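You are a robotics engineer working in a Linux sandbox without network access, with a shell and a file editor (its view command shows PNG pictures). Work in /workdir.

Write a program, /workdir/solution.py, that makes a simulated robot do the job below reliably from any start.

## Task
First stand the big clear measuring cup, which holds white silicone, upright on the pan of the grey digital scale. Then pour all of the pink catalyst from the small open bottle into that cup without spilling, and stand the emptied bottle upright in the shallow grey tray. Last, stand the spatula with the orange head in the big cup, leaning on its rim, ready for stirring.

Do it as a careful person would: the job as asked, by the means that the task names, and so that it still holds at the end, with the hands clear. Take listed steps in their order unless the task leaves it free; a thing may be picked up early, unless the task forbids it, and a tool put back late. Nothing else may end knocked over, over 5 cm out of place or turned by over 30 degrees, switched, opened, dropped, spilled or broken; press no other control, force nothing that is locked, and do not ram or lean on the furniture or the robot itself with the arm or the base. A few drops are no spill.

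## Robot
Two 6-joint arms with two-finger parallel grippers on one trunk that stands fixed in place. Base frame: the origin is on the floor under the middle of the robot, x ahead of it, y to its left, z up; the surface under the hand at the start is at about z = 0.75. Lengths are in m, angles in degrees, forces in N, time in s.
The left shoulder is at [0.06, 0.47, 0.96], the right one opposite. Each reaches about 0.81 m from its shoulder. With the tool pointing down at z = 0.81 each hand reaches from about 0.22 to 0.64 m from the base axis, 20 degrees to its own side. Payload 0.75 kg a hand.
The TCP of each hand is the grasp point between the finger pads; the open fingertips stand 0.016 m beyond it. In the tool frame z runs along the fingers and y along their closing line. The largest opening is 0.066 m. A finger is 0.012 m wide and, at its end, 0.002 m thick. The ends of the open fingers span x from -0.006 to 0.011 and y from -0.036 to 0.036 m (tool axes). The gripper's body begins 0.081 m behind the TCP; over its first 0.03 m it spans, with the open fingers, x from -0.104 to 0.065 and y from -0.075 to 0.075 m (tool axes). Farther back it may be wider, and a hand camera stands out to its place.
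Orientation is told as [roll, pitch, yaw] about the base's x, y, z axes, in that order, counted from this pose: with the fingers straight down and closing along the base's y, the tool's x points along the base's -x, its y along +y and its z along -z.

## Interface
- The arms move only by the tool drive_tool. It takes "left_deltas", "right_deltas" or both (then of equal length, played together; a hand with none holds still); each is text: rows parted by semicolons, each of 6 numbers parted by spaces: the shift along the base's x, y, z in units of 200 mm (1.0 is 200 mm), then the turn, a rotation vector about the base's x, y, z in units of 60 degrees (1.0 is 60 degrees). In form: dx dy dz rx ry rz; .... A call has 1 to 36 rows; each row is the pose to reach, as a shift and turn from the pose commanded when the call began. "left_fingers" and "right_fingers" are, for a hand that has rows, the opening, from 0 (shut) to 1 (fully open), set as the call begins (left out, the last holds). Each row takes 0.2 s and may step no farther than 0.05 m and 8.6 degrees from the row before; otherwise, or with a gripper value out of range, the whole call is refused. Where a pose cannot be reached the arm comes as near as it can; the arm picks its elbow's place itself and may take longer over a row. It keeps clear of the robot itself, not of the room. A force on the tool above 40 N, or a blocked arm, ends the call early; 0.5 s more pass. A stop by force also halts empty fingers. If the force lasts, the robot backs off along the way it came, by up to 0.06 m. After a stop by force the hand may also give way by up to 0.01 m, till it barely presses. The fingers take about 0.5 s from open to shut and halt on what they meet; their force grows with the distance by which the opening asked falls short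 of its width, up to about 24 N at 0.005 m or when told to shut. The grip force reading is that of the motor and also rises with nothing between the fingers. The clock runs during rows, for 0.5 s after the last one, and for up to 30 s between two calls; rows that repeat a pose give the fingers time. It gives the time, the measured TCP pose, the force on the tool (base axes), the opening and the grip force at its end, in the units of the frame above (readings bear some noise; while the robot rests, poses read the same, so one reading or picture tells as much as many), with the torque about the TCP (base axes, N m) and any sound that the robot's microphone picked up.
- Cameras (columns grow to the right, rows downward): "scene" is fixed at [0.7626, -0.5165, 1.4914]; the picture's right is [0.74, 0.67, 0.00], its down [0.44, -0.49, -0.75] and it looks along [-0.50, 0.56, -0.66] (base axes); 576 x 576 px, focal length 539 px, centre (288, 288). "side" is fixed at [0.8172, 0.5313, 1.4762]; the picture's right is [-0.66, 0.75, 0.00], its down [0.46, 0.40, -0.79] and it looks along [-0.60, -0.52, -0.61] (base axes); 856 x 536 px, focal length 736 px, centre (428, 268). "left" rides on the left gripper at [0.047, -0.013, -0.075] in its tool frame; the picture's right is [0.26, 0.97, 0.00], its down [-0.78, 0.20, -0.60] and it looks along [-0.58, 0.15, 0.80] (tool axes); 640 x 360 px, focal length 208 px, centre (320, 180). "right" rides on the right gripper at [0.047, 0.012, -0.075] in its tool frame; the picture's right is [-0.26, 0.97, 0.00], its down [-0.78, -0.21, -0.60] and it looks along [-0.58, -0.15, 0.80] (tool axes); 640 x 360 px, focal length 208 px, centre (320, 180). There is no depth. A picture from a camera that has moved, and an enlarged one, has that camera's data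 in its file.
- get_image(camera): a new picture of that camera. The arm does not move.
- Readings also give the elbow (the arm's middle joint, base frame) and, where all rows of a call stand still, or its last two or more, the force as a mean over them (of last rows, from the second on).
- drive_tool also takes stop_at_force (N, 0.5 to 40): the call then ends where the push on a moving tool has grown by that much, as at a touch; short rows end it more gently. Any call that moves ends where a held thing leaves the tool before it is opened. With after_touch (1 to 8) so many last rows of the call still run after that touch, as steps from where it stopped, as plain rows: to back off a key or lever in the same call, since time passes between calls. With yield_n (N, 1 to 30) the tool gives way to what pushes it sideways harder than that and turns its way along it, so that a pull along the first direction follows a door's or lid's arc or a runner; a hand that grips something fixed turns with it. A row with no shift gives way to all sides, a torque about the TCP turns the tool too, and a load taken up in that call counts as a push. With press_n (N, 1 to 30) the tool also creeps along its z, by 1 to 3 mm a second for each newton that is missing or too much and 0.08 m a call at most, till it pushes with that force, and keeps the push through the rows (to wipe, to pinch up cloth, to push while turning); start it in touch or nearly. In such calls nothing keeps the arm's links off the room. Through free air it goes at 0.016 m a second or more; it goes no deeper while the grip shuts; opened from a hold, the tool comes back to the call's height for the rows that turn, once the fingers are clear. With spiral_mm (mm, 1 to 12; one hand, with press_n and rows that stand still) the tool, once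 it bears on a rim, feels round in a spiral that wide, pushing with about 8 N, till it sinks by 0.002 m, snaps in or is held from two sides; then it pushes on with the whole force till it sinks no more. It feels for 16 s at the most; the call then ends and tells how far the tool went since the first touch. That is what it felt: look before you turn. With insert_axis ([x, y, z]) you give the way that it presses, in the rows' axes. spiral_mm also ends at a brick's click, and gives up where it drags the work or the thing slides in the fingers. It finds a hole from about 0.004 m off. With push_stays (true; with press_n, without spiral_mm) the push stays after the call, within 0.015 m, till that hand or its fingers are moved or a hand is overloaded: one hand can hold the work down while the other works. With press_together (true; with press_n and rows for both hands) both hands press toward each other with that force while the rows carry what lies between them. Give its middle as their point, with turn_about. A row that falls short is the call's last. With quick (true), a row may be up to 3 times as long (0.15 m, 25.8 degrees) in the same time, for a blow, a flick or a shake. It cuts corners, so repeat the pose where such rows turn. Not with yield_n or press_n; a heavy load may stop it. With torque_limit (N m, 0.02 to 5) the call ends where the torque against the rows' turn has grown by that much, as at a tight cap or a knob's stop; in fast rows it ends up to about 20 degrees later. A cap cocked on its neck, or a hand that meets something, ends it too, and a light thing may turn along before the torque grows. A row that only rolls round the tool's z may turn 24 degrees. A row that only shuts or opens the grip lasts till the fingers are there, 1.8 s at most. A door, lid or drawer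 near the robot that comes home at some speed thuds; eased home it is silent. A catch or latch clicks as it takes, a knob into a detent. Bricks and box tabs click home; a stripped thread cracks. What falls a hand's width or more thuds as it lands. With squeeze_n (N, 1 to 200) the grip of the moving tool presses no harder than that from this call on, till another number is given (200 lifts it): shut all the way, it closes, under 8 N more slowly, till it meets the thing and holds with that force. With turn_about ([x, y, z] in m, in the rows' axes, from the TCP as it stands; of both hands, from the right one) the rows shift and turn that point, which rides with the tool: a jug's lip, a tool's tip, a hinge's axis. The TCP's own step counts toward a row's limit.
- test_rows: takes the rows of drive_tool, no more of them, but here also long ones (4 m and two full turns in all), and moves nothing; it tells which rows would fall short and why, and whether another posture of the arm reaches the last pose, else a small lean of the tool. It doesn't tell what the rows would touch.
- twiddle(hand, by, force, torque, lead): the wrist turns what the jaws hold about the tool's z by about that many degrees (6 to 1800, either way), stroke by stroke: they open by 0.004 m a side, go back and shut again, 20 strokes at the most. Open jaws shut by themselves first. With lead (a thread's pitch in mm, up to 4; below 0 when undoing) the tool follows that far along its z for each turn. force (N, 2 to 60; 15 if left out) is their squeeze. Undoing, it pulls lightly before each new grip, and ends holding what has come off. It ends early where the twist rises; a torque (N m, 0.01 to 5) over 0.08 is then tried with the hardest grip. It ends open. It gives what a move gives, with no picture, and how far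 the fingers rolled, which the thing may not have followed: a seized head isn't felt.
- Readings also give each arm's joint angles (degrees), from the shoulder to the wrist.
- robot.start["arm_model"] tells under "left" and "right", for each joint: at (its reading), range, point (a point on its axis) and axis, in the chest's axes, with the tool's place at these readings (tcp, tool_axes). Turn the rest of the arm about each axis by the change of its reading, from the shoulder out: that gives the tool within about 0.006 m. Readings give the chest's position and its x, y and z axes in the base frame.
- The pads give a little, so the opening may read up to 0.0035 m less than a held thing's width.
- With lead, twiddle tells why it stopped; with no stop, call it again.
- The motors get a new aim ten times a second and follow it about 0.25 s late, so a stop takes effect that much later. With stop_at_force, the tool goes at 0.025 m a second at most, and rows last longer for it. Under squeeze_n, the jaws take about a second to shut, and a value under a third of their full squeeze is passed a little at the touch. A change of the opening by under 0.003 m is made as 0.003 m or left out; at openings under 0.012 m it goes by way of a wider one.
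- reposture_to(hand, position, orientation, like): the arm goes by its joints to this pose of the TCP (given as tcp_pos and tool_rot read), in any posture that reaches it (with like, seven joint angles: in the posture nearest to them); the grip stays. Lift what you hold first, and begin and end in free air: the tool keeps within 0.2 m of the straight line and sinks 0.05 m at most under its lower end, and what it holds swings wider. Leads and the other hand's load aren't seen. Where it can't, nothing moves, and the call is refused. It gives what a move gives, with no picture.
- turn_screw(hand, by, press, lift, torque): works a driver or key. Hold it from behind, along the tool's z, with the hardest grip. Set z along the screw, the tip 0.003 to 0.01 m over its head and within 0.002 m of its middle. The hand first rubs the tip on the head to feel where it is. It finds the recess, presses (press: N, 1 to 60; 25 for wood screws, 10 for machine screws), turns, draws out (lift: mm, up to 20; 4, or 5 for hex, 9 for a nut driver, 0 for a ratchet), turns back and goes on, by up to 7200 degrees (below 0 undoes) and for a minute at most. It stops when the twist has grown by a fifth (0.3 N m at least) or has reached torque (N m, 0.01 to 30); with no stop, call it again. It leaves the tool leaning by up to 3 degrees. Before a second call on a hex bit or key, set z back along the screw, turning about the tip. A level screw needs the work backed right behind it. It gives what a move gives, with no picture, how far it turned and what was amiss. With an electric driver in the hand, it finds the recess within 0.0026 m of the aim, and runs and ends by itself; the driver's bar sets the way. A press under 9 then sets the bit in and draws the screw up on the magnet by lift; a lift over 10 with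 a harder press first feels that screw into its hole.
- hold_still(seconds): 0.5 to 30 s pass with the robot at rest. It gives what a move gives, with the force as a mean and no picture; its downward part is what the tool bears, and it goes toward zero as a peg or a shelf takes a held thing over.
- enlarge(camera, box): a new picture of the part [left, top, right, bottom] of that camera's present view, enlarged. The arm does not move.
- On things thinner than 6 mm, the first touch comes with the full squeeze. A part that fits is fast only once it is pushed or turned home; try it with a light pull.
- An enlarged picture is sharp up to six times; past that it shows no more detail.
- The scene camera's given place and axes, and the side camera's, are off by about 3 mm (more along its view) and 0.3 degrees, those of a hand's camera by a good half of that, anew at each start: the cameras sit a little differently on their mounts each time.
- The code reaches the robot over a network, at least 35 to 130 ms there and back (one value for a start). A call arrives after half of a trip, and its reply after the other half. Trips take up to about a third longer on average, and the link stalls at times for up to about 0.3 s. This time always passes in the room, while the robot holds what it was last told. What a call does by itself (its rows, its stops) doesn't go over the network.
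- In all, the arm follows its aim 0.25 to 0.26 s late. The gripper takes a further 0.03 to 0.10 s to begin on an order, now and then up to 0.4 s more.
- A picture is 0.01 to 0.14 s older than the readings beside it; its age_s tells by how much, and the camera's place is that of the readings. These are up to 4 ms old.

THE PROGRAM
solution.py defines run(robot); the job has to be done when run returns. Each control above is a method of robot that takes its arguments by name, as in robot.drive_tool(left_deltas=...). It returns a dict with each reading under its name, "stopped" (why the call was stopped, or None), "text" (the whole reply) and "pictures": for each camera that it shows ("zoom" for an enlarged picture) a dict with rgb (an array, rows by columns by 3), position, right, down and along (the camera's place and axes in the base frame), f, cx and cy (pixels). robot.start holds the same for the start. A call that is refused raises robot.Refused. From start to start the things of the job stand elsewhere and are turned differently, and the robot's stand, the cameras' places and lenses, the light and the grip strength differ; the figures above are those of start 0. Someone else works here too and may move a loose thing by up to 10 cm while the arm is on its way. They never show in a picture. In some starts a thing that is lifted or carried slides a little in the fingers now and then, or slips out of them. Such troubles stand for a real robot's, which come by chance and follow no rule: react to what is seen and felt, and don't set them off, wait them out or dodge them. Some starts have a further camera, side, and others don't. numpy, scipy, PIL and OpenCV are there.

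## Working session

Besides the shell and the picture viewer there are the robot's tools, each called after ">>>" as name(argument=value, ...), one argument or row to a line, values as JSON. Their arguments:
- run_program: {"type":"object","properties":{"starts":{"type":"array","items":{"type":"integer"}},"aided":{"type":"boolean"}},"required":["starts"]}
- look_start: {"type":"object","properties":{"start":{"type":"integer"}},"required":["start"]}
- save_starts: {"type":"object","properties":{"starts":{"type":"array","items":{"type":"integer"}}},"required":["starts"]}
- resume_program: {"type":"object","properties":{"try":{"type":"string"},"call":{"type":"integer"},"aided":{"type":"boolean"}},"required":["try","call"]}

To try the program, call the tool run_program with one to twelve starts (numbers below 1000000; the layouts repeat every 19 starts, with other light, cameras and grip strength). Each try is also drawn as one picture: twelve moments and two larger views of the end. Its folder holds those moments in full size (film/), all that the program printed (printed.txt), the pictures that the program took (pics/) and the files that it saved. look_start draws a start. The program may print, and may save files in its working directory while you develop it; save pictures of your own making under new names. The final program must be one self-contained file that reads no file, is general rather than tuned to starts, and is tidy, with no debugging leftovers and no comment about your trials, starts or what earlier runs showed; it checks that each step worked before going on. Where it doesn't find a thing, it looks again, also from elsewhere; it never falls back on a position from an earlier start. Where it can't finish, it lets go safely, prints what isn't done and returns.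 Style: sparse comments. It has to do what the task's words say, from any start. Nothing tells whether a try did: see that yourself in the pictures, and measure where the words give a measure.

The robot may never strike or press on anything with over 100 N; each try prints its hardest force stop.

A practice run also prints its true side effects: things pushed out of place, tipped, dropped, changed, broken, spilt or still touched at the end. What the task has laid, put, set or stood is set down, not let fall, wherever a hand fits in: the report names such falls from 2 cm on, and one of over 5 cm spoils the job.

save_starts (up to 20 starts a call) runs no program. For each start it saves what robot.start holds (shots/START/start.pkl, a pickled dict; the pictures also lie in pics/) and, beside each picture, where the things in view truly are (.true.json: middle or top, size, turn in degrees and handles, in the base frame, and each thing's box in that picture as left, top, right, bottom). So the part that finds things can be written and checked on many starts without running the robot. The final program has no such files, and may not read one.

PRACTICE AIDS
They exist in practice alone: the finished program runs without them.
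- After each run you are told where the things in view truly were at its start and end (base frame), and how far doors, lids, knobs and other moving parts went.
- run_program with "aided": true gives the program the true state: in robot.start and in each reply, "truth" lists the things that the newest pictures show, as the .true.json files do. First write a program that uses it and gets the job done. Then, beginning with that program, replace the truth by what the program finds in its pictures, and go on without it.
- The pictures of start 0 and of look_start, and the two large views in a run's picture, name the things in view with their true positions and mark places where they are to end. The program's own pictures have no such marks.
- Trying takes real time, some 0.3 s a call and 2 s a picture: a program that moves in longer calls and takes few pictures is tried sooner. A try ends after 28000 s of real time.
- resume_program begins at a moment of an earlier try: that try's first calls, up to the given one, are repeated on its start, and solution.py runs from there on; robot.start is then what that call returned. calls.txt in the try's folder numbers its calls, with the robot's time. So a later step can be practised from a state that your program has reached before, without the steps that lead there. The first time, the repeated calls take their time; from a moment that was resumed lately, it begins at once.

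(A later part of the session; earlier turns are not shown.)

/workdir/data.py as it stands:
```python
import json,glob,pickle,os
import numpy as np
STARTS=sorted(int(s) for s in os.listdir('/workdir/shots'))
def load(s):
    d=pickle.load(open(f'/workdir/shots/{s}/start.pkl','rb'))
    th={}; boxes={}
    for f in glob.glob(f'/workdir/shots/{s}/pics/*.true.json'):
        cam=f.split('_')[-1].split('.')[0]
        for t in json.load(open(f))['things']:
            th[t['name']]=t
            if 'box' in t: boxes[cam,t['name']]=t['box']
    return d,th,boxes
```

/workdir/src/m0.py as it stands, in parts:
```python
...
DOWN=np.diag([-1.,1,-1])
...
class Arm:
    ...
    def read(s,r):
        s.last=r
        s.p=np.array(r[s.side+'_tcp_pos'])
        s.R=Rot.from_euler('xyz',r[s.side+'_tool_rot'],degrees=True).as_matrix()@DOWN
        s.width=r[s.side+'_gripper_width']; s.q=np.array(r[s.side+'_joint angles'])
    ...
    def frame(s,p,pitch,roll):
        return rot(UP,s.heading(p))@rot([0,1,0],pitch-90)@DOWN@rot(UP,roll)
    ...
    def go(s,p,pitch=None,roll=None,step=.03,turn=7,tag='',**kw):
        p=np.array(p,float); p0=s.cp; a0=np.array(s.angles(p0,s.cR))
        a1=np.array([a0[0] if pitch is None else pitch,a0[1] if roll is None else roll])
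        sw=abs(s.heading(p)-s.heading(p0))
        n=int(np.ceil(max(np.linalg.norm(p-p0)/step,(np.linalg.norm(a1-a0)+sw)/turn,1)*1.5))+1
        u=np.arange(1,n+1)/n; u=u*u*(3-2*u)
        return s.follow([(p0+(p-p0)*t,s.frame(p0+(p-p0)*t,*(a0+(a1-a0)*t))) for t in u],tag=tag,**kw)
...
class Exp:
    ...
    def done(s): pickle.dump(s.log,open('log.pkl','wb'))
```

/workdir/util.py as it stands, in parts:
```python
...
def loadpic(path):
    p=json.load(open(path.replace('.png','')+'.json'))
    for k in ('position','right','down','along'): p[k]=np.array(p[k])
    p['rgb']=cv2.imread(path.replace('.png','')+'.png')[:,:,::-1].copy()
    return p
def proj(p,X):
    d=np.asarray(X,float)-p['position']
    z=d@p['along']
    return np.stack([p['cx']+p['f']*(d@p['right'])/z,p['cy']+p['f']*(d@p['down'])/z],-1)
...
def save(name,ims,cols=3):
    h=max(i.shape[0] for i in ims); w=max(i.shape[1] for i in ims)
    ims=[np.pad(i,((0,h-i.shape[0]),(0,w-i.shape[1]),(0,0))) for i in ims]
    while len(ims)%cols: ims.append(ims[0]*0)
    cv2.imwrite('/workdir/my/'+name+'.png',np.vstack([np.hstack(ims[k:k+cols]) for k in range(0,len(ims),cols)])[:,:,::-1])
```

View /workdir/my/z.png

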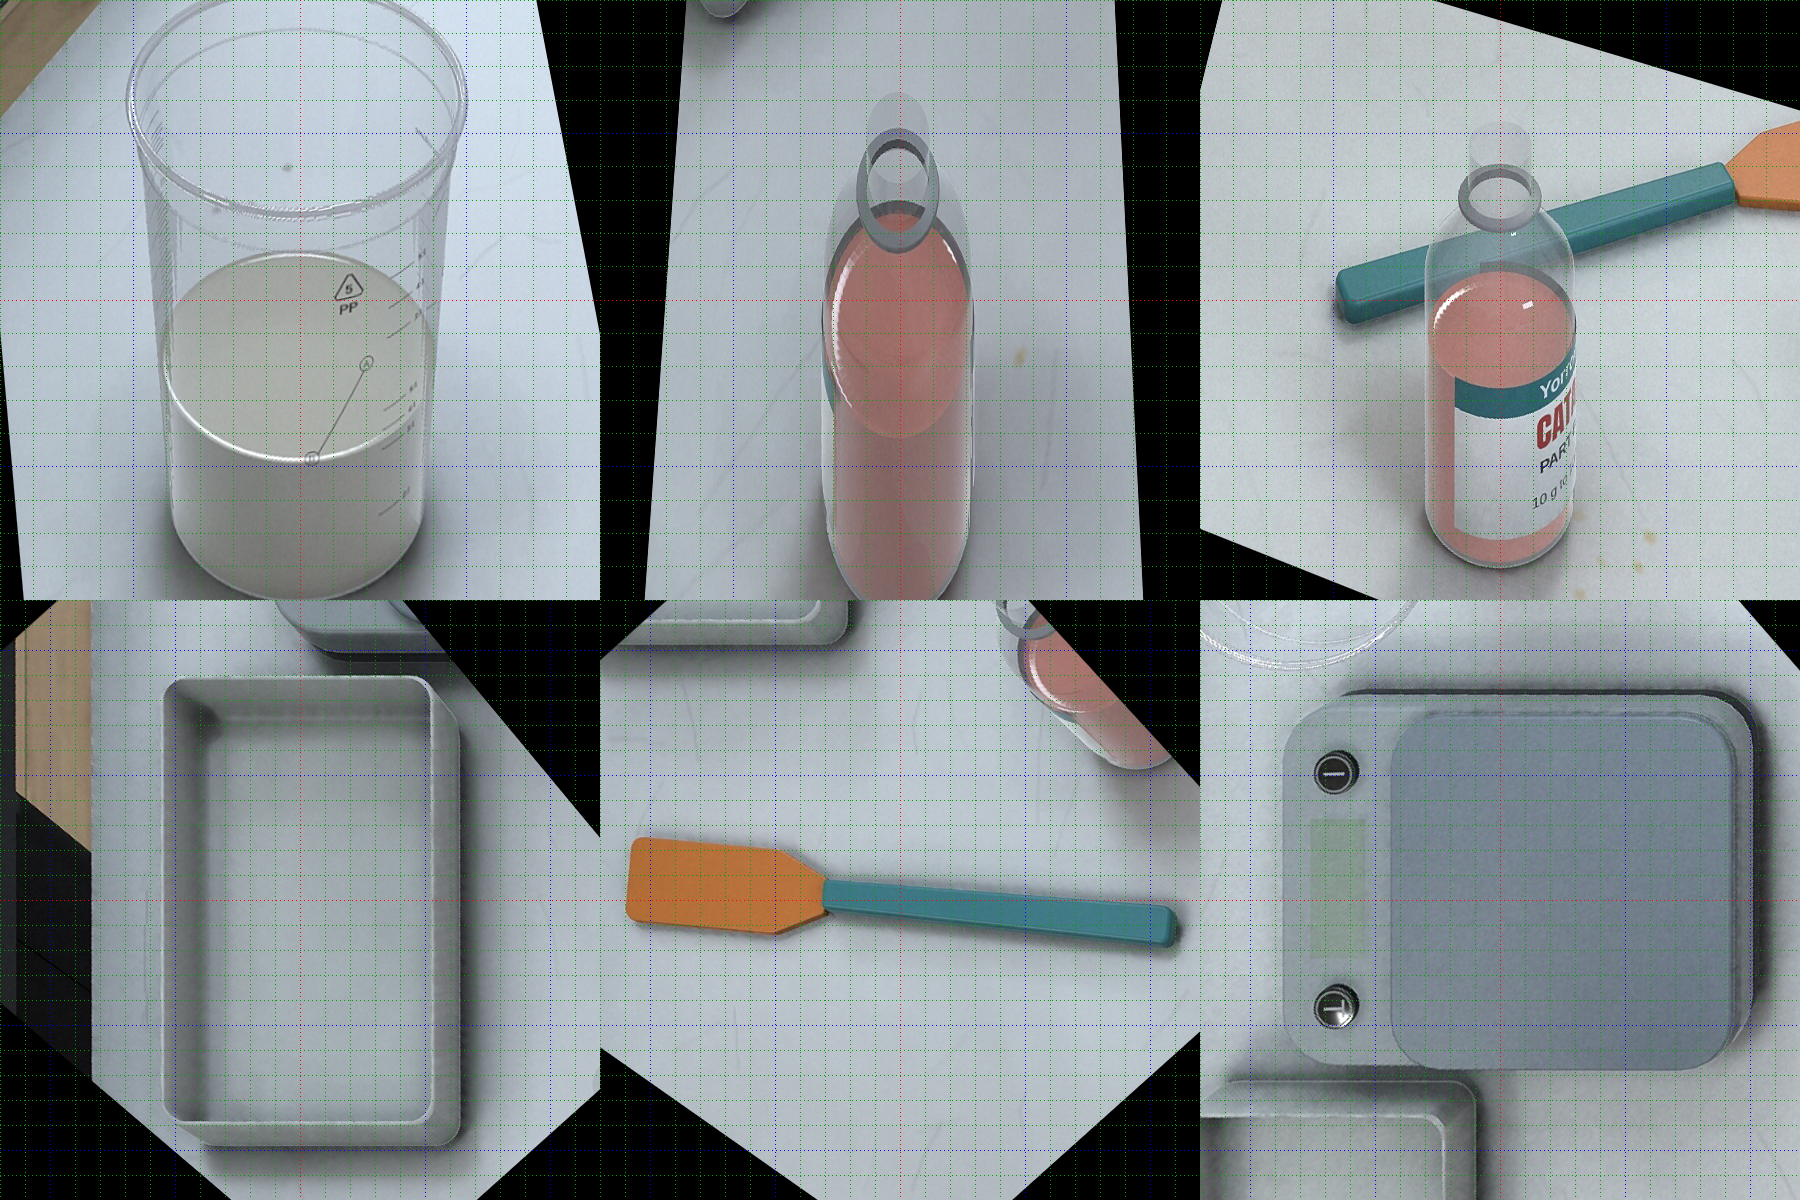

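View /workdir/my/z2.png

```text
The path /workdir/my/z2.png does not exist. Please provide a valid path.
```

```bash
cd /workdir; ls runs/005_start0/pics | grep png | tr '\n' ' '; cat >> util.py <<'E'
import glob
def runpics(run):
    fs=sorted(f for f in glob.glob(f'/workdir/runs/{run}/pics/*.png') if not f.split('/')[-1].startswith('000'))
    return [None]+fs
E
python3 -c "
from util import *
F=runpics('005_start0')
save('z',[loadpic(F[n])['rgb'] for n in [1,2,4,6,8,11]],2)
save('z2',[loadpic(F[n])['rgb'][:,-700:] for n in [5,9,10,23,27,28]],3)
"
```

```text
000_left.png 000_right.png 000_scene.png 000_side.png 004_left.png 006_left.png 007_zoom.png 009_left.png 010_zoom.png 013_left.png 014_zoom.png 017_left.png 018_zoom.png 019_zoom.png 021_left.png 022_zoom.png 025_left.png 027_left.png 029_left.png 031_left.png 034_left.png 036_left.png 038_left.png 041_scene.png 043_right.png 045_right.png 046_zoom.png 047_zoom.png 050_right.png 052_right.png 053_zoom.png 054_zoom.png 056_right.png 059_right.png 060_zoom.png 
```

View /workdir/my/z.png

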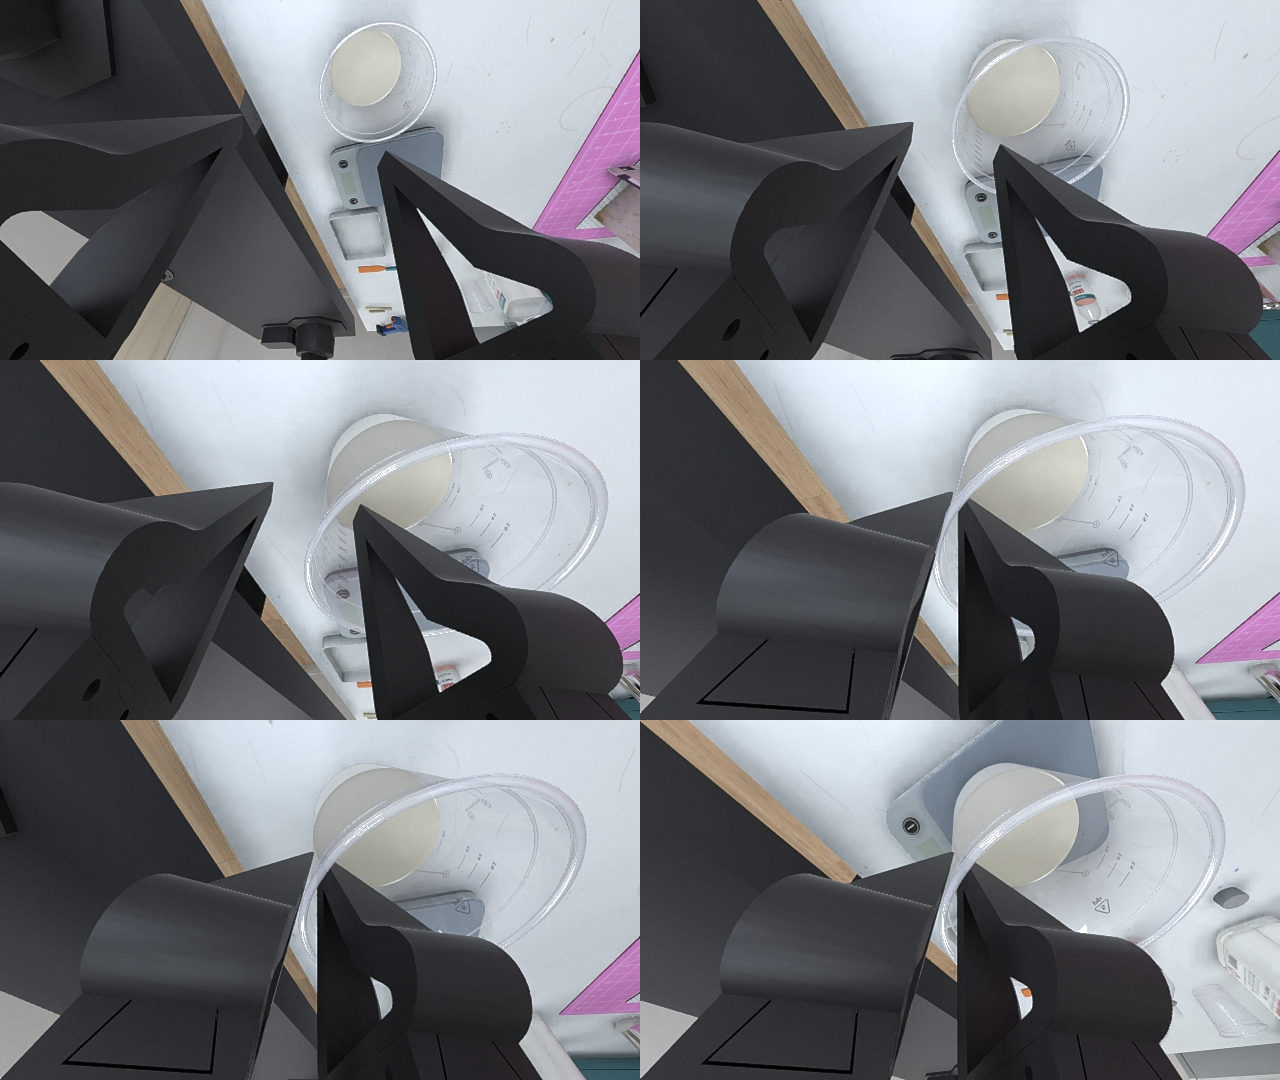

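View /workdir/my/z2.png

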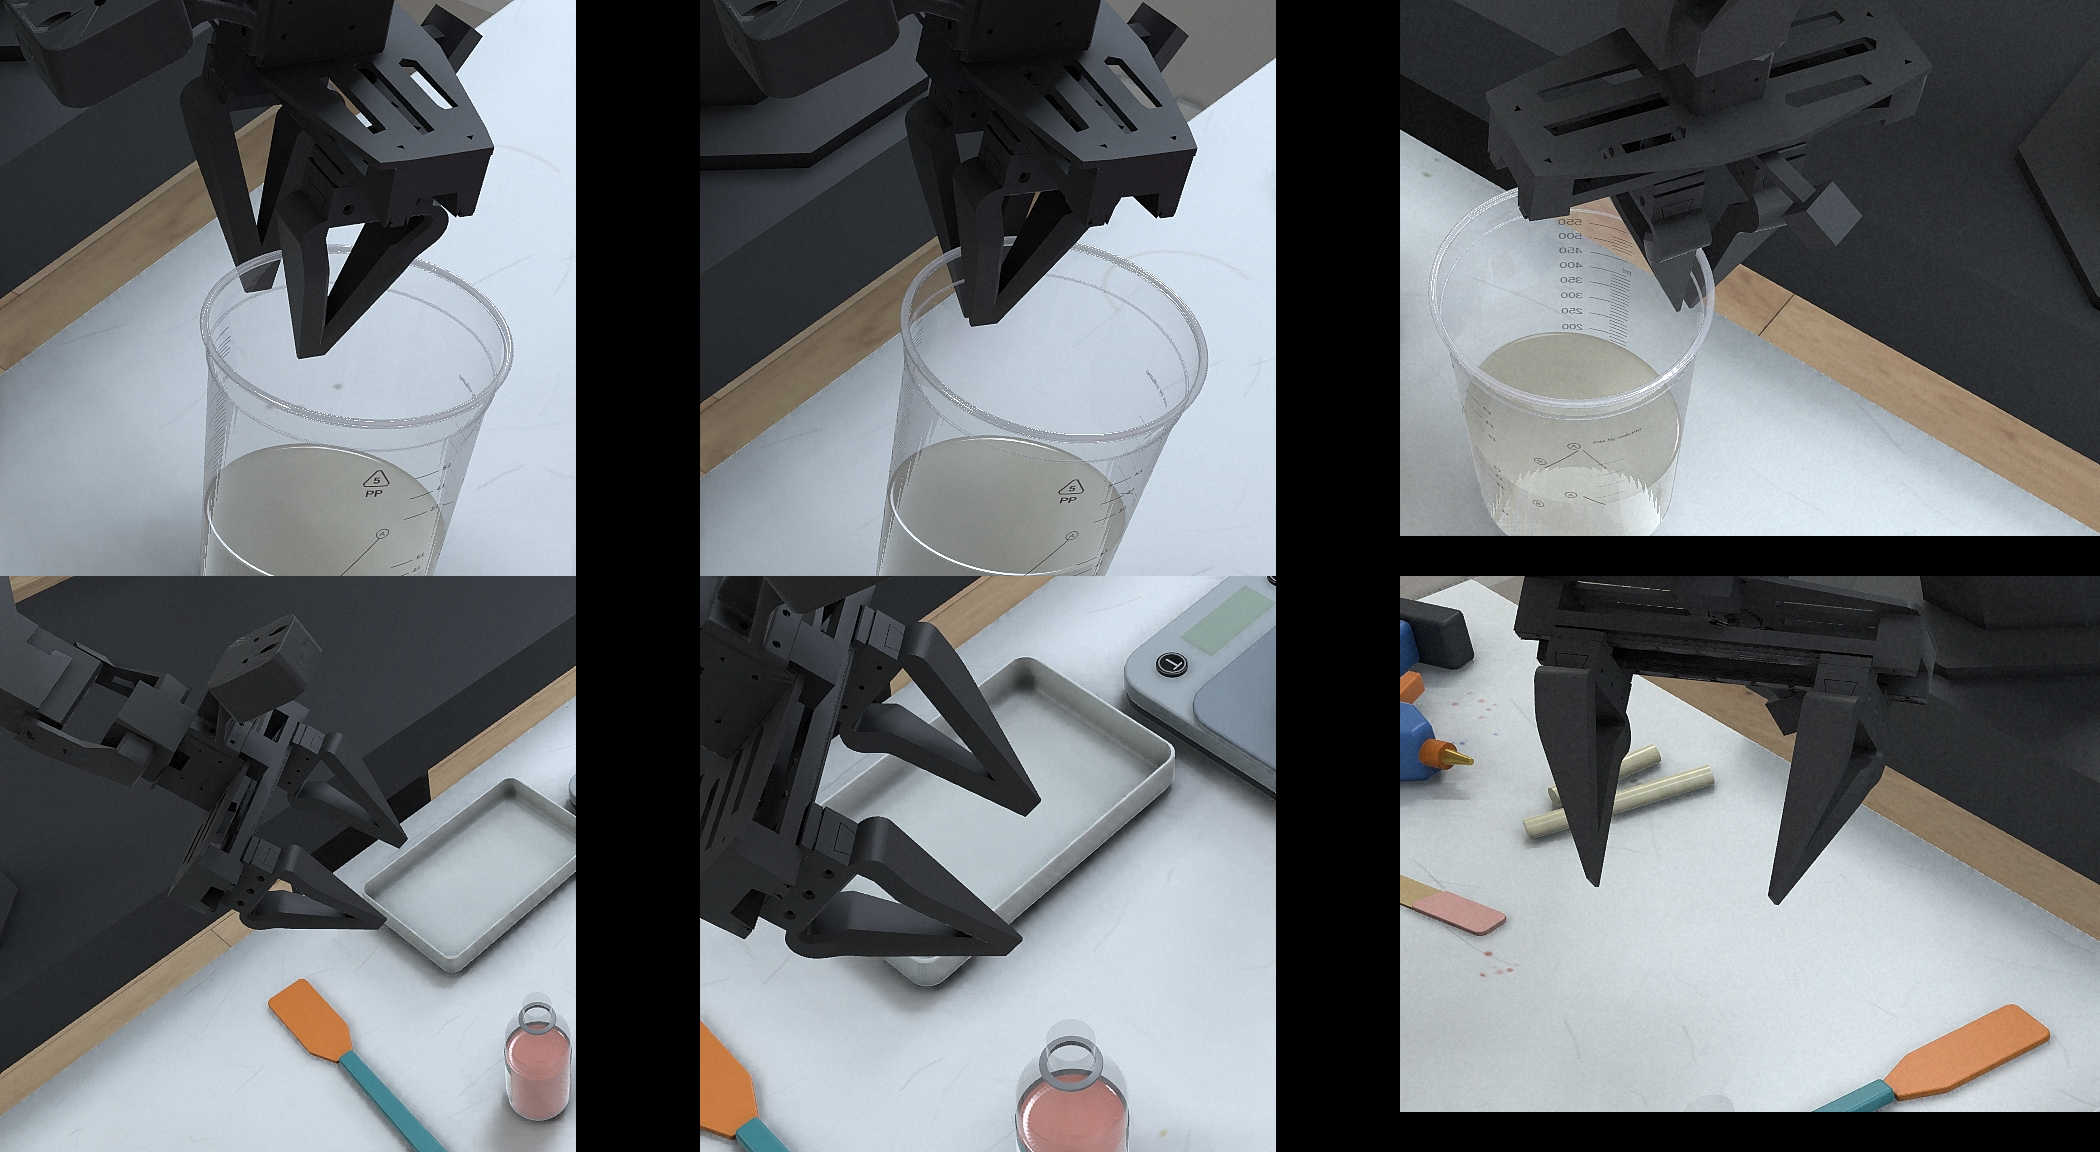

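```bash
cd /workdir; cat > src/e2.py <<'E'
def euler(R): return [float(v) for v in Rot.from_matrix(R@DOWN.T).as_euler('xyz',degrees=True)]
def run(robot):
    E=Exp(robot); L,R=E.L,E.R
    def P(r,z,hd=40): return np.array([R.shoulder[0]+r*np.cos(np.radians(hd)),R.shoulder[1]+r*np.sin(np.radians(hd)),z])
    def test(tag,poses):
        rows=[np.r_[(p-R.cp)/.2,Rot.from_matrix(M@R.cR.T).as_rotvec(degrees=True)/60] for p,M in poses]
        r=robot.test_rows(right_deltas='; '.join(' '.join(f'{v:.5f}' for v in row) for row in rows)); print('TEST',tag,r['text'])
    def rep(p,pitch,like):
        M=R.frame(p,pitch,0)
        try:
            r=robot.reposture_to(hand='right',position=[float(v) for v in p],orientation=euler(M),like=like)
        except robot.Refused as e: print('refused',e); return
        R.read(r); R.cp,R.cR=p,M; print('REP',r['t'],p,R.p,R.q,r['stopped'],[l for l in r['text'].split('\n') if not l.startswith(('left','right_','chest'))])
    L.go([.3,.45,1.1],90,0)
    rep(P(.45,1.1),90,[40,0,0,80,0,90,0])
    for r in (.4,.45,.5,.55,.6,.65):
        for pitch in (28,):
            ps=[(P(.45+(r-.45)*t,1.1),90+(50-90)*t) for t in np.linspace(0,1,8)[1:]]+[(P(r,1.1),50+(pitch-50)*t) for t in np.linspace(0,1,5)[1:]]+[(P(r,z),pitch) for z in np.arange(1.08,.79,-.02)]
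            test(f'cross r={r}',[(p,R.frame(p,a,0)) for p,a in ps])
    rep(P(.55,.95),15,[40,0,0,100,0,-30,0])
    for pitch in (15,25,35,45):
        for z in (.81,.9):
            ps=[(P(.55,.95+(z-.95)*t),15+(pitch-15)*t) for t in np.linspace(0,1,6)[1:]]+[(P(r,z),pitch) for r in np.arange(.54,.29,-.01)]
            test(f'in pitch={pitch} z={z} (row 6=.54)',[(p,R.frame(p,a,0)) for p,a in ps])
    R.go(P(.55,.95),60,0,tag='cross'); R.go(P(.55,.95),15,0,tag='cross'); R.go(P(.65,.95),50,0,tag='cross');R.go(P(.65,.95),15,0,tag='cross')
    R.go(P(.42,.95),15,0,tag='in');R.go(P(.42,.95),70,0,tag='cross');R.go(P(.42,.95),15,0,tag='cross')
    E.done()
E
cat src/m0.py src/e2.py > solution.py
```

```text
(no output)
```

>>> run_program(
  starts=[0],
  aided=true,
)

```text
start 0: the program ran to its end; ended at 31 s after 24 calls; force stops 0; side effects: none; picture: runs/006_start0/film.png
truly, at the start (base frame, m): big measuring cup middle [0.358, 0.287, 0.811], turned -55.0 degrees; scale pan top [0.392, 0.1, 0.775], turned -88.0 degrees; catalyst bottle middle [0.46, -0.197, 0.804], turned -126.0 degrees; drying tray middle [0.29, -0.08, 0.761], turned -90.0 degrees; mixing spatula middle [0.366, -0.273, 0.754], turned 175.0 degrees; scale tare key middle [0.301, 0.053, 0.772], slid to -0.0 (shut 0.0, open 0.002); scale power key middle [0.301, 0.147, 0.772], slid to -0.0 (shut 0.0, open 0.002); digital scale middle [0.37, 0.1, 0.762], turned -90.0 degrees; silicone can cap middle [0.61, -0.236, 0.92], turned -82.0 degrees
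truly, at the end (base frame, m): big measuring cup middle [0.358, 0.287, 0.811], turned -55.0 degrees; scale pan top [0.392, 0.1, 0.775], turned -88.0 degrees; catalyst bottle middle [0.46, -0.197, 0.804], turned -126.0 degrees; drying tray middle [0.29, -0.08, 0.761], turned -90.0 degrees; mixing spatula middle [0.366, -0.273, 0.754], turned 175.0 degrees; silicone can cap middle [0.61, -0.236, 0.92], turned -82.0 degrees; can of silicone middle [0.615, -0.268, 0.843], turned -82.0 degrees; catalyst bottle cap middle [0.58, -0.14, 0.757], turned -90.0 degrees; scale tare key middle [0.301, 0.053, 0.772], slid to -0.0 (shut 0.0, open 0.002); digital scale middle [0.37, 0.1, 0.762], turned -90.0 degrees; small measuring cup middle [0.58, -0.425, 0.788], turned -70.0 degrees; scale power key middle [0.301, 0.147, 0.772], slid to -0.0 (shut 0.0, open 0.002); used stick with cured rubber on it middle [0.4, -0.6, 0.751], turned -78.0 degrees; hot glue stick middle [0.28, -0.575, 0.755], turned -15.0 degrees; wooden mixing stick middle [0.736, -0.415, 0.827], turned 18.0 degrees
truly, parts that move: scale tare key slides from 0 (shut) to 2 (open) mm: -0 at the start, -0 to -0 on the way, -0 at the end; scale power key slides from 0 (shut) to 2 (open) mm: -0 at the start, -0 to -0 on the way, -0 at the end
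 every row is in reach
TEST cross r=0.5 every row is in reach
TEST cross r=0.55 every row is in reach
TEST cross r=0.6 every row is in reach
TEST cross r=0.65 every row is in reach
REP 10.5 [ 0.48132444 -0.11646681  0.95      ] [ 0.481  -0.1172  0.9337] [ 39.9  20.8   0.  118.4  -0.4 -32.    0.3] None ['t: 10.5']
TEST in pitch=15 z=0.81 (row 6=.54) right hand would fall short: row 28, 29, 30, 31 (row 28: the arm would meet the robot's body; short by 0.01 m and 0.0 degrees; no clear posture reaches the last pose from here; it does with the tool turned by [-19.0, 23.0, 0.0] degrees about the base axes)
TEST in pitch=15 z=0.9 (row 6=.54) every row is in reach
TEST in pitch=25 z=0.81 (row 6=.54) right hand would fall short: row 30, 31 (row 30: the arm would meet the robot's body; short by 0.011 m and 0.0 degrees; no clear posture reaches the last pose from here; it does with the tool turned by [-10.0, 5.0, -10.0] degrees about the base axes)
TEST in pitch=25 z=0.9 (row 6=.54) every row is in reach
TEST in pitch=35 z=0.81 (row 6=.54) every row is in reach
TEST in pitch=35 z=0.9 (row 6=.54) every row is in reach
TEST in pitch=45 z=0.81 (row 6=.54) every row is in reach
TEST in pitch=45 z=0.9 (row 6=.54) every row is in reach
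cross right t 13.9 p [ 0.4785 -0.1192  0.9421] err [-2.8 -2.7 -7.9] [-0.7  0.6 -0.1] F [-12.4, -11.0, -2.2] w 0.066 0.0 q [40.  21.7  0.  87.8 -0.4 41.5  0.2] None {}
cross right t 16.7 p [ 0.4807 -0.1174  0.9462] err [-0.6 -0.9 -3.8] [-0.5  0.4  0.1] F [3.2, 1.7, 6.8] w 0.066 0.1 q [ 3.990e+01  1.940e+01  0.000e+00  1.186e+02 -3.000e-01 -3.230e+01
  1.000e-01] None {}
cross right t 19.1 p [ 0.554  -0.0541  0.9391] err [ -3.9  -1.9 -10.9] [-0.6  0.7  0.2] F [-15.9, -13.4, -1.7] w 0.066 0.0 q [40.1 37.   0.  66.3  0.  37.6 -0.1] None {}
cross right t 21.6 p [ 0.5581 -0.0526  0.9357] err [  0.2  -0.4 -14.3] [-0.8  1.4 -0.2] F [7.4, 4.2, 2.5] w 0.066 0.0 q [ 40.   34.5   0.   92.5   0.2 -20.3   0.1] None {}
in right t 24.8 p [ 0.3814 -0.1998  0.9371] err [ -0.3   0.2 -12.9] [-1.3  1.6 -0. ] F [7.7, 8.7, -7.0] w 0.066 0.0 q [ 40.1   3.7   0.  146.3   0.2 -43.   -0.2] None {}
cross right t 27.9 p [ 0.3787 -0.2024  0.9447] err [-3.  -2.4 -5.3] [-0.5  0.5 -0. ] F [-9.5, -8.3, -3.2] w 0.066 0.2 q [ 4.010e+01  3.200e+00  0.000e+00  1.109e+02 -2.000e-01  4.660e+01
  1.000e-01] None {}
cross right t 31.1 p [ 0.3816 -0.2007  0.949 ] err [-0.1 -0.7 -1. ] [-0.4  0.3 -0.2] F [2.0, 1.9, 8.4] w 0.066 0.0 q [ 40.    2.    0.  146.4   0.3 -42.8  -0.3] None {}
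```

```bash
cd /workdir; cut -c1-330 $(ls -d runs/* | tail -1)/printed.txt
```

```text
 left t 5.0 p [0.3005 0.4502 1.1017] err [0.5 0.2 1.7] [-0.1  1.  -0. ] F [11.1, -1.5, 9.0] w 0.066 0.1 q [  4.5 -21.1   0.  103.4   0.2  98.7  -0.3] None {}
REP 6.6 [ 0.40472    -0.18074558  1.1       ] [ 0.4038 -0.1798  1.0977] [ 40.2  20.8   0.   54.1   0.  105.6   0.2] None ['t: 6.6']
TEST cross r=0.4 every row is in reach
TEST cross r=0.45 every row is in reach
TEST cross r=0.5 every row is in reach
TEST cross r=0.55 every row is in reach
TEST cross r=0.6 every row is in reach
TEST cross r=0.65 every row is in reach
REP 10.5 [ 0.48132444 -0.11646681  0.95      ] [ 0.481  -0.1172  0.9337] [ 39.9  20.8   0.  118.4  -0.4 -32.    0.3] None ['t: 10.5']
TEST in pitch=15 z=0.81 (row 6=.54) right hand would fall short: row 28, 29, 30, 31 (row 28: the arm would meet the robot's body; short by 0.01 m and 0.0 degrees; no clear posture reaches the last pose from here; it does with the tool turned by [-19.0, 23.0, 0.0] degrees about the base axes)
TEST in pitch=15 z=0.9 (row 6=.54) every row is in reach
TEST in pitch=25 z=0.81 (row 6=.54) right hand would fall short: row 30, 31 (row 30: the arm would meet the robot's body; short by 0.011 m and 0.0 degrees; no clear posture reaches the last pose from here; it does with the tool turned by [-10.0, 5.0, -10.0] degrees about the base axes)
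TEST in pitch=25 z=0.9 (row 6=.54) every row is in reach
TEST in pitch=35 z=0.81 (row 6=.54) every row is in reach
TEST in pitch=35 z=0.9 (row 6=.54) every row is in reach
TEST in pitch=45 z=0.81 (row 6=.54) every row is in reach
TEST in pitch=45 z=0.9 (row 6=.54) every row is in reach
cross right t 13.9 p [ 0.4785 -0.1192  0.9421] err [-2.8 -2.7 -7.9] [-0.7  0.6 -0.1] F [-12.4, -11.0, -2.2] w 0.066 0.0 q [40.  21.7  0.  87.8 -0.4 41.5  0.2] None {}
cross right t 16.7 p [ 0.4807 -0.1174  0.9462] err [-0.6 -0.9 -3.8] [-0.5  0.4  0.1] F [3.2, 1.7, 6.8] w 0.066 0.1 q [ 3.990e+01  1.940e+01  0.000e+00  1.186e+02 -3.000e-01 -3.230e+01
  1.000e-01] None {}
cross right t 19.1 p [ 0.554  -0.0541  0.9391] err [ -3.9  -1.9 -10.9] [-0.6  0.7  0.2] F [-15.9, -13.4, -1.7] w 0.066 0.0 q [40.1 37.   0.  66.3  0.  37.6 -0.1] None {}
cross right t 21.6 p [ 0.5581 -0.0526  0.9357] err [  0.2  -0.4 -14.3] [-0.8  1.4 -0.2] F [7.4, 4.2, 2.5] w 0.066 0.0 q [ 40.   34.5   0.   92.5   0.2 -20.3   0.1] None {}
in right t 24.8 p [ 0.3814 -0.1998  0.9371] err [ -0.3   0.2 -12.9] [-1.3  1.6 -0. ] F [7.7, 8.7, -7.0] w 0.066 0.0 q [ 40.1   3.7   0.  146.3   0.2 -43.   -0.2] None {}
cross right t 27.9 p [ 0.3787 -0.2024  0.9447] err [-3.  -2.4 -5.3] [-0.5  0.5 -0. ] F [-9.5, -8.3, -3.2] w 0.066 0.2 q [ 4.010e+01  3.200e+00  0.000e+00  1.109e+02 -2.000e-01  4.660e+01
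  1.000e-01] None {}
cross right t 31.1 p [ 0.3816 -0.2007  0.949 ] err [-0.1 -0.7 -1. ] [-0.4  0.3 -0.2] F [2.0, 1.9, 8.4] w 0.066 0.0 q [ 40.    2.    0.  146.4   0.3 -42.8  -0.3] None {}
```

```bash
cd /workdir; python3 -c "
from util import *
from data import *
ims=[]
for s in STARTS[:48]:
    d,th,b=load(s); p=d['pictures']['scene']
    row=[]
    for n,h in (('big measuring cup',.1),('catalyst bottle',.08)):
        uv=proj(p,th[n]['centre']); z=(np.array(th[n]['centre'])-p['position'])@p['along']; k=int(h*p['f']/z)
        im=cv2.getRectSubPix(p['rgb'],(2*k,2*k),tuple(map(float,uv))); im=cv2.resize(im,(150,150),interpolation=cv2.INTER_CUBIC)
        row.append(im)
    im=np.hstack(row); cv2.putText(im,str(s),(2,14),0,.5,(255,0,0),1); ims.append(im)
save('z',ims,6)
"
```

```text
(no output)
```

View /workdir/my/z.png

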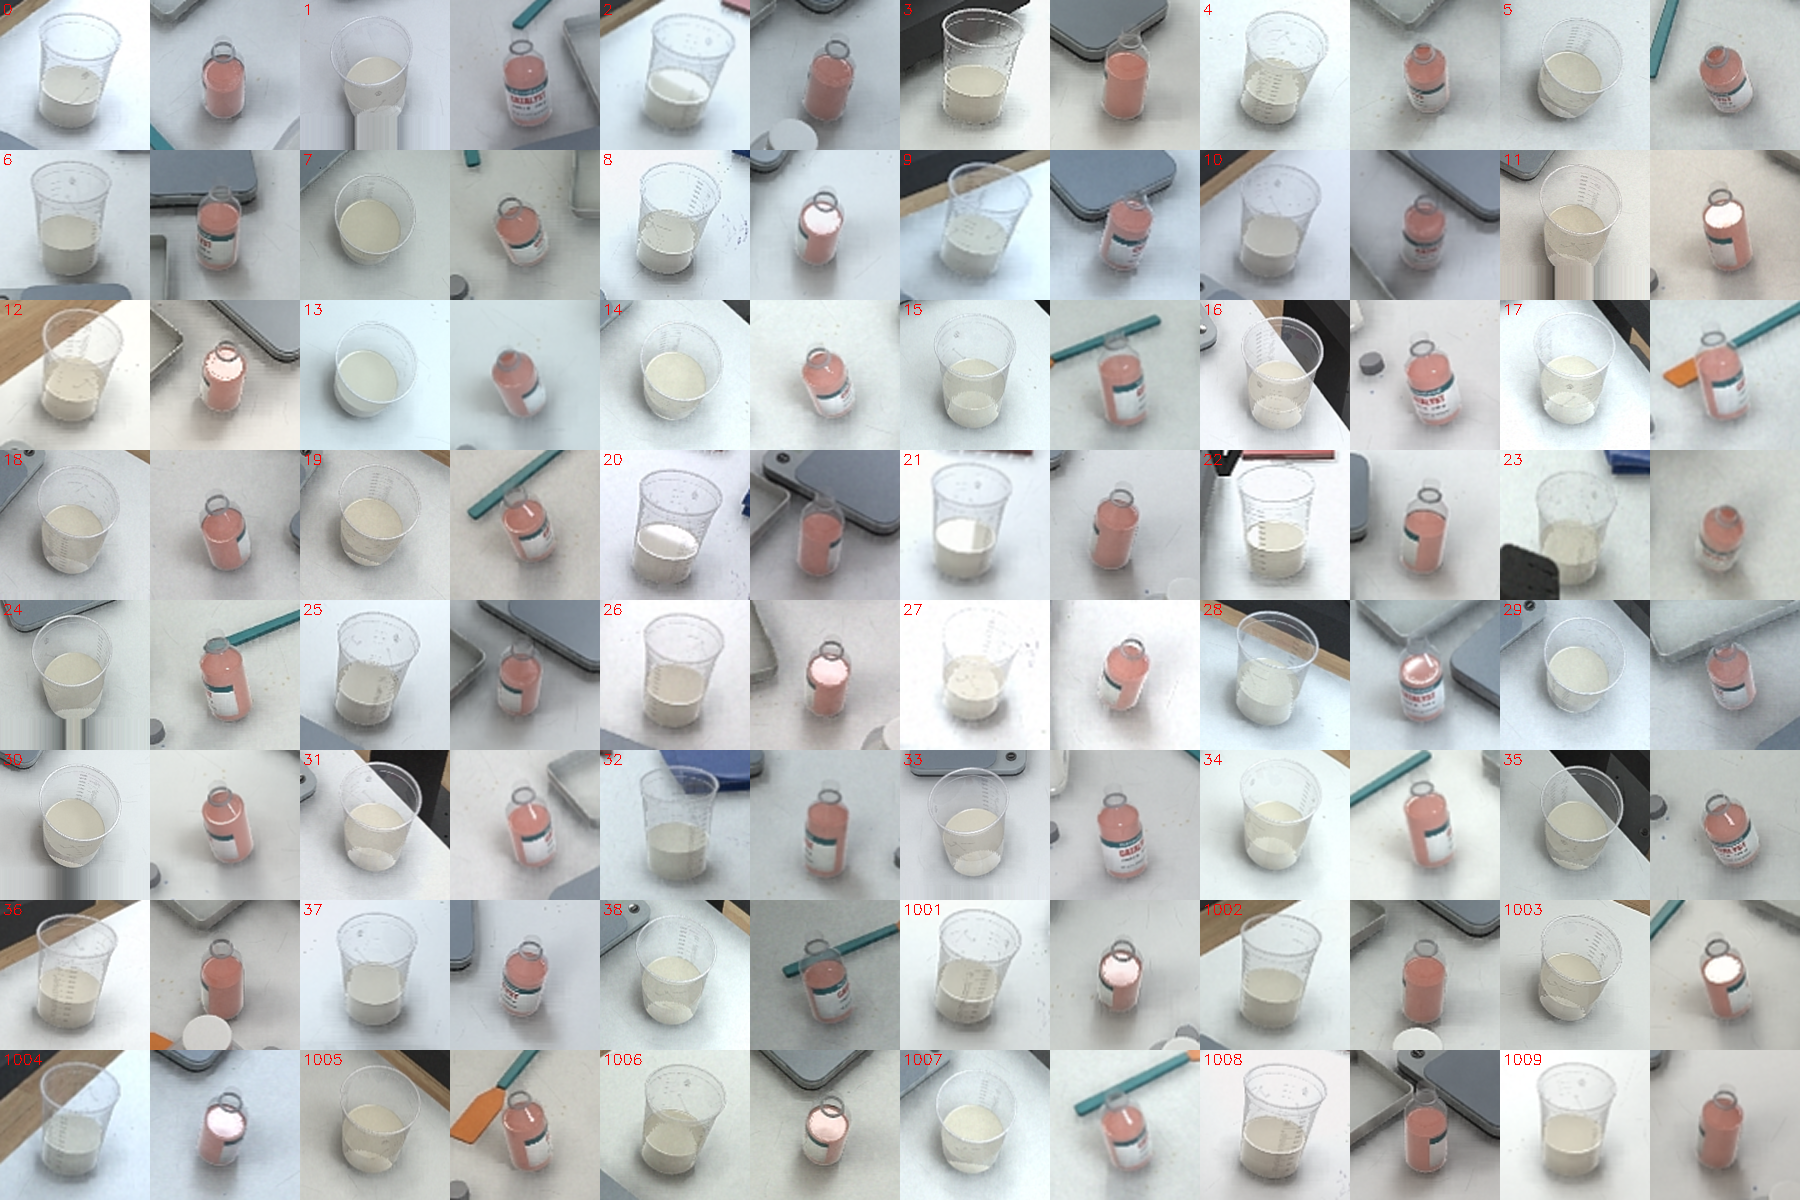

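```bash
cd /workdir; cat > cstat.py <<'E'
from util import *
from data import *
def lab(rgb):
    x=rgb.astype(np.float32)/255
    mx,mn=x.max(2),x.min(2)
    pale=(mx-mn<.2*mx)&(mx<.99)&(mx>.35)
    pale&=mx>=np.percentile(mx[pale],40)
    w=np.median(x[pale],0)
    return cv2.cvtColor(np.clip(x/w*.8,0,1).astype(np.float32),cv2.COLOR_RGB2Lab),w
out={}
for s in STARTS:
    d,th,b=load(s)
    for cam in ('scene','side'):
        p=d['pictures'][cam]; L,w=lab(p['rgb']); L=cv2.blur(L,(3,3))
        def add(n,X):
            u,v=proj(p,X).astype(int)
            if 0<=u<L.shape[1] and 0<=v<L.shape[0]: out.setdefault(n,[]).append(L[v,u])
        c=np.array(th['big measuring cup']['centre']); add('cream',c+[0,0,-.018]); add('besidecup',c+[0.07,0,-.061])
        c=np.array(th['catalyst bottle']['centre']); add('pink',c)
        t=th['mixing spatula']; c=np.array(t['centre']); a=np.radians(t['yaw']); e=np.array([np.cos(a),np.sin(a),0])
        add('orange',c+e*.075); add('teal',c-e*.04)
        if 'scale pan' in th: add('pan',th['scale pan']['top'])
        if 'drying tray' in th: add('tray',np.array(th['drying tray']['centre'])-[0,0,.009])
        out.setdefault('w',[]).append(w/w[1]*100)
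np.set_printoptions(precision=1,suppress=True,linewidth=200)
for n,v in out.items():
    v=np.array(v); v=np.c_[v,np.hypot(v[:,1],v[:,2]),np.degrees(np.arctan2(v[:,2],v[:,1]))]
    print(n,len(v)); print(np.percentile(v,[0,3,10,50,90,97,100],axis=0).T)
E
python3 cstat.py
```

```text
cream 118
[[  22.1   73.1   76.4   81.7   88.9   96.4  100. ]
 [  -1.4   -1.2   -0.9   -0.2    0.4    0.8    1.2]
 [  -3.4   -0.     2.7    6.1    8.1    8.6    9. ]
 [   0.     0.7    3.     6.1    8.1    8.7    9.1]
 [-157.2   -2.2   81.2   92.    97.3   99.4  103.4]]
besidecup 102
[[  76.6   77.9   80.3   86.5   94.8   96.6   99.7]
 [  -1.    -0.9   -0.8   -0.1    0.5    0.8    1. ]
 [  -3.7   -3.4   -2.8   -1.8   -0.5    0.2    6.1]
 [   0.3    0.6    1.1    1.9    2.9    3.7    6.2]
 [-157.8 -148.2 -120.8  -89.5  -74.1   95.7  177.7]]
pink 118
[[  50.1   54.1   55.7   60.9   90.8   95.8  100. ]
 [  -0.3    4.1    8.1   19.3   21.4   22.4   23.4]
 [  -0.7    0.7    2.1   11.8   14.3   15.1   15.8]
 [   0.     4.8    8.3   22.6   25.8   27.    28.2]
 [-138.1    5.6   13.7   31.2   34.2   35.5   53.6]]
orange 118
[[51.4 54.2 55.8 59.3 65.6 69.4 74.3]
 [ 2.4 19.6 21.2 26.  27.8 28.3 28.6]
 [ 1.  26.  29.8 41.9 46.3 47.1 48.3]
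 [ 2.6 32.2 36.8 49.4 53.9 54.9 55.9]
 [21.9 52.6 54.5 57.9 59.4 59.7 60. ]]
teal 118
[[  21.2   33.1   38.7   49.2   58.4   60.7   73.4]
 [ -18.2  -17.7  -17.1  -14.1   -8.4   -2.8    0.7]
 [ -10.3  -10.1   -9.8   -8.2   -4.5   -2.1    0.2]
 [   1.6    3.9    9.4   16.3   19.5   20.1   20.5]
 [-162.2 -156.2 -154.3 -150.4 -144.5 -134.3  173.7]]
pan 118
[[  47.2   48.1   49.5   54.3   61.9   64.2   70.1]
 [  -2.5   -1.7   -1.4   -0.9   -0.5   -0.2    0.4]
 [  -8.6   -8.    -7.6   -6.8   -5.9   -5.3   -5. ]
 [   5.     5.4    6.     6.9    7.7    8.1    8.6]
 [-113.1 -105.5 -102.8  -97.4  -93.6  -92.2  -86.3]]
tray 118
[[  64.3   65.7   68.3   71.3   76.9   81.    84.2]
 [  -2.1   -1.9   -1.6   -1.    -0.6   -0.3   -0.2]
 [  -1.    -0.5   -0.     0.6    1.5    1.8    2.2]
 [   0.3    0.6    0.8    1.3    2.     2.3    2.8]
 [-179.1 -170.6   35.6  139.8  166.7  177.9  179.8]]
w 118
[[ 92.9  93.8  95.   98.  101.1 102.6 105.4]
 [100.  100.  100.  100.  100.  100.  100. ]
 [ 93.1  95.2  96.   99.5 102.8 104.1 105.9]
 [136.6 138.  138.6 141.1 143.4 144.3 145.7]
 [ 42.9  43.6  43.8  44.9  45.8  46.1  46.6]]
```

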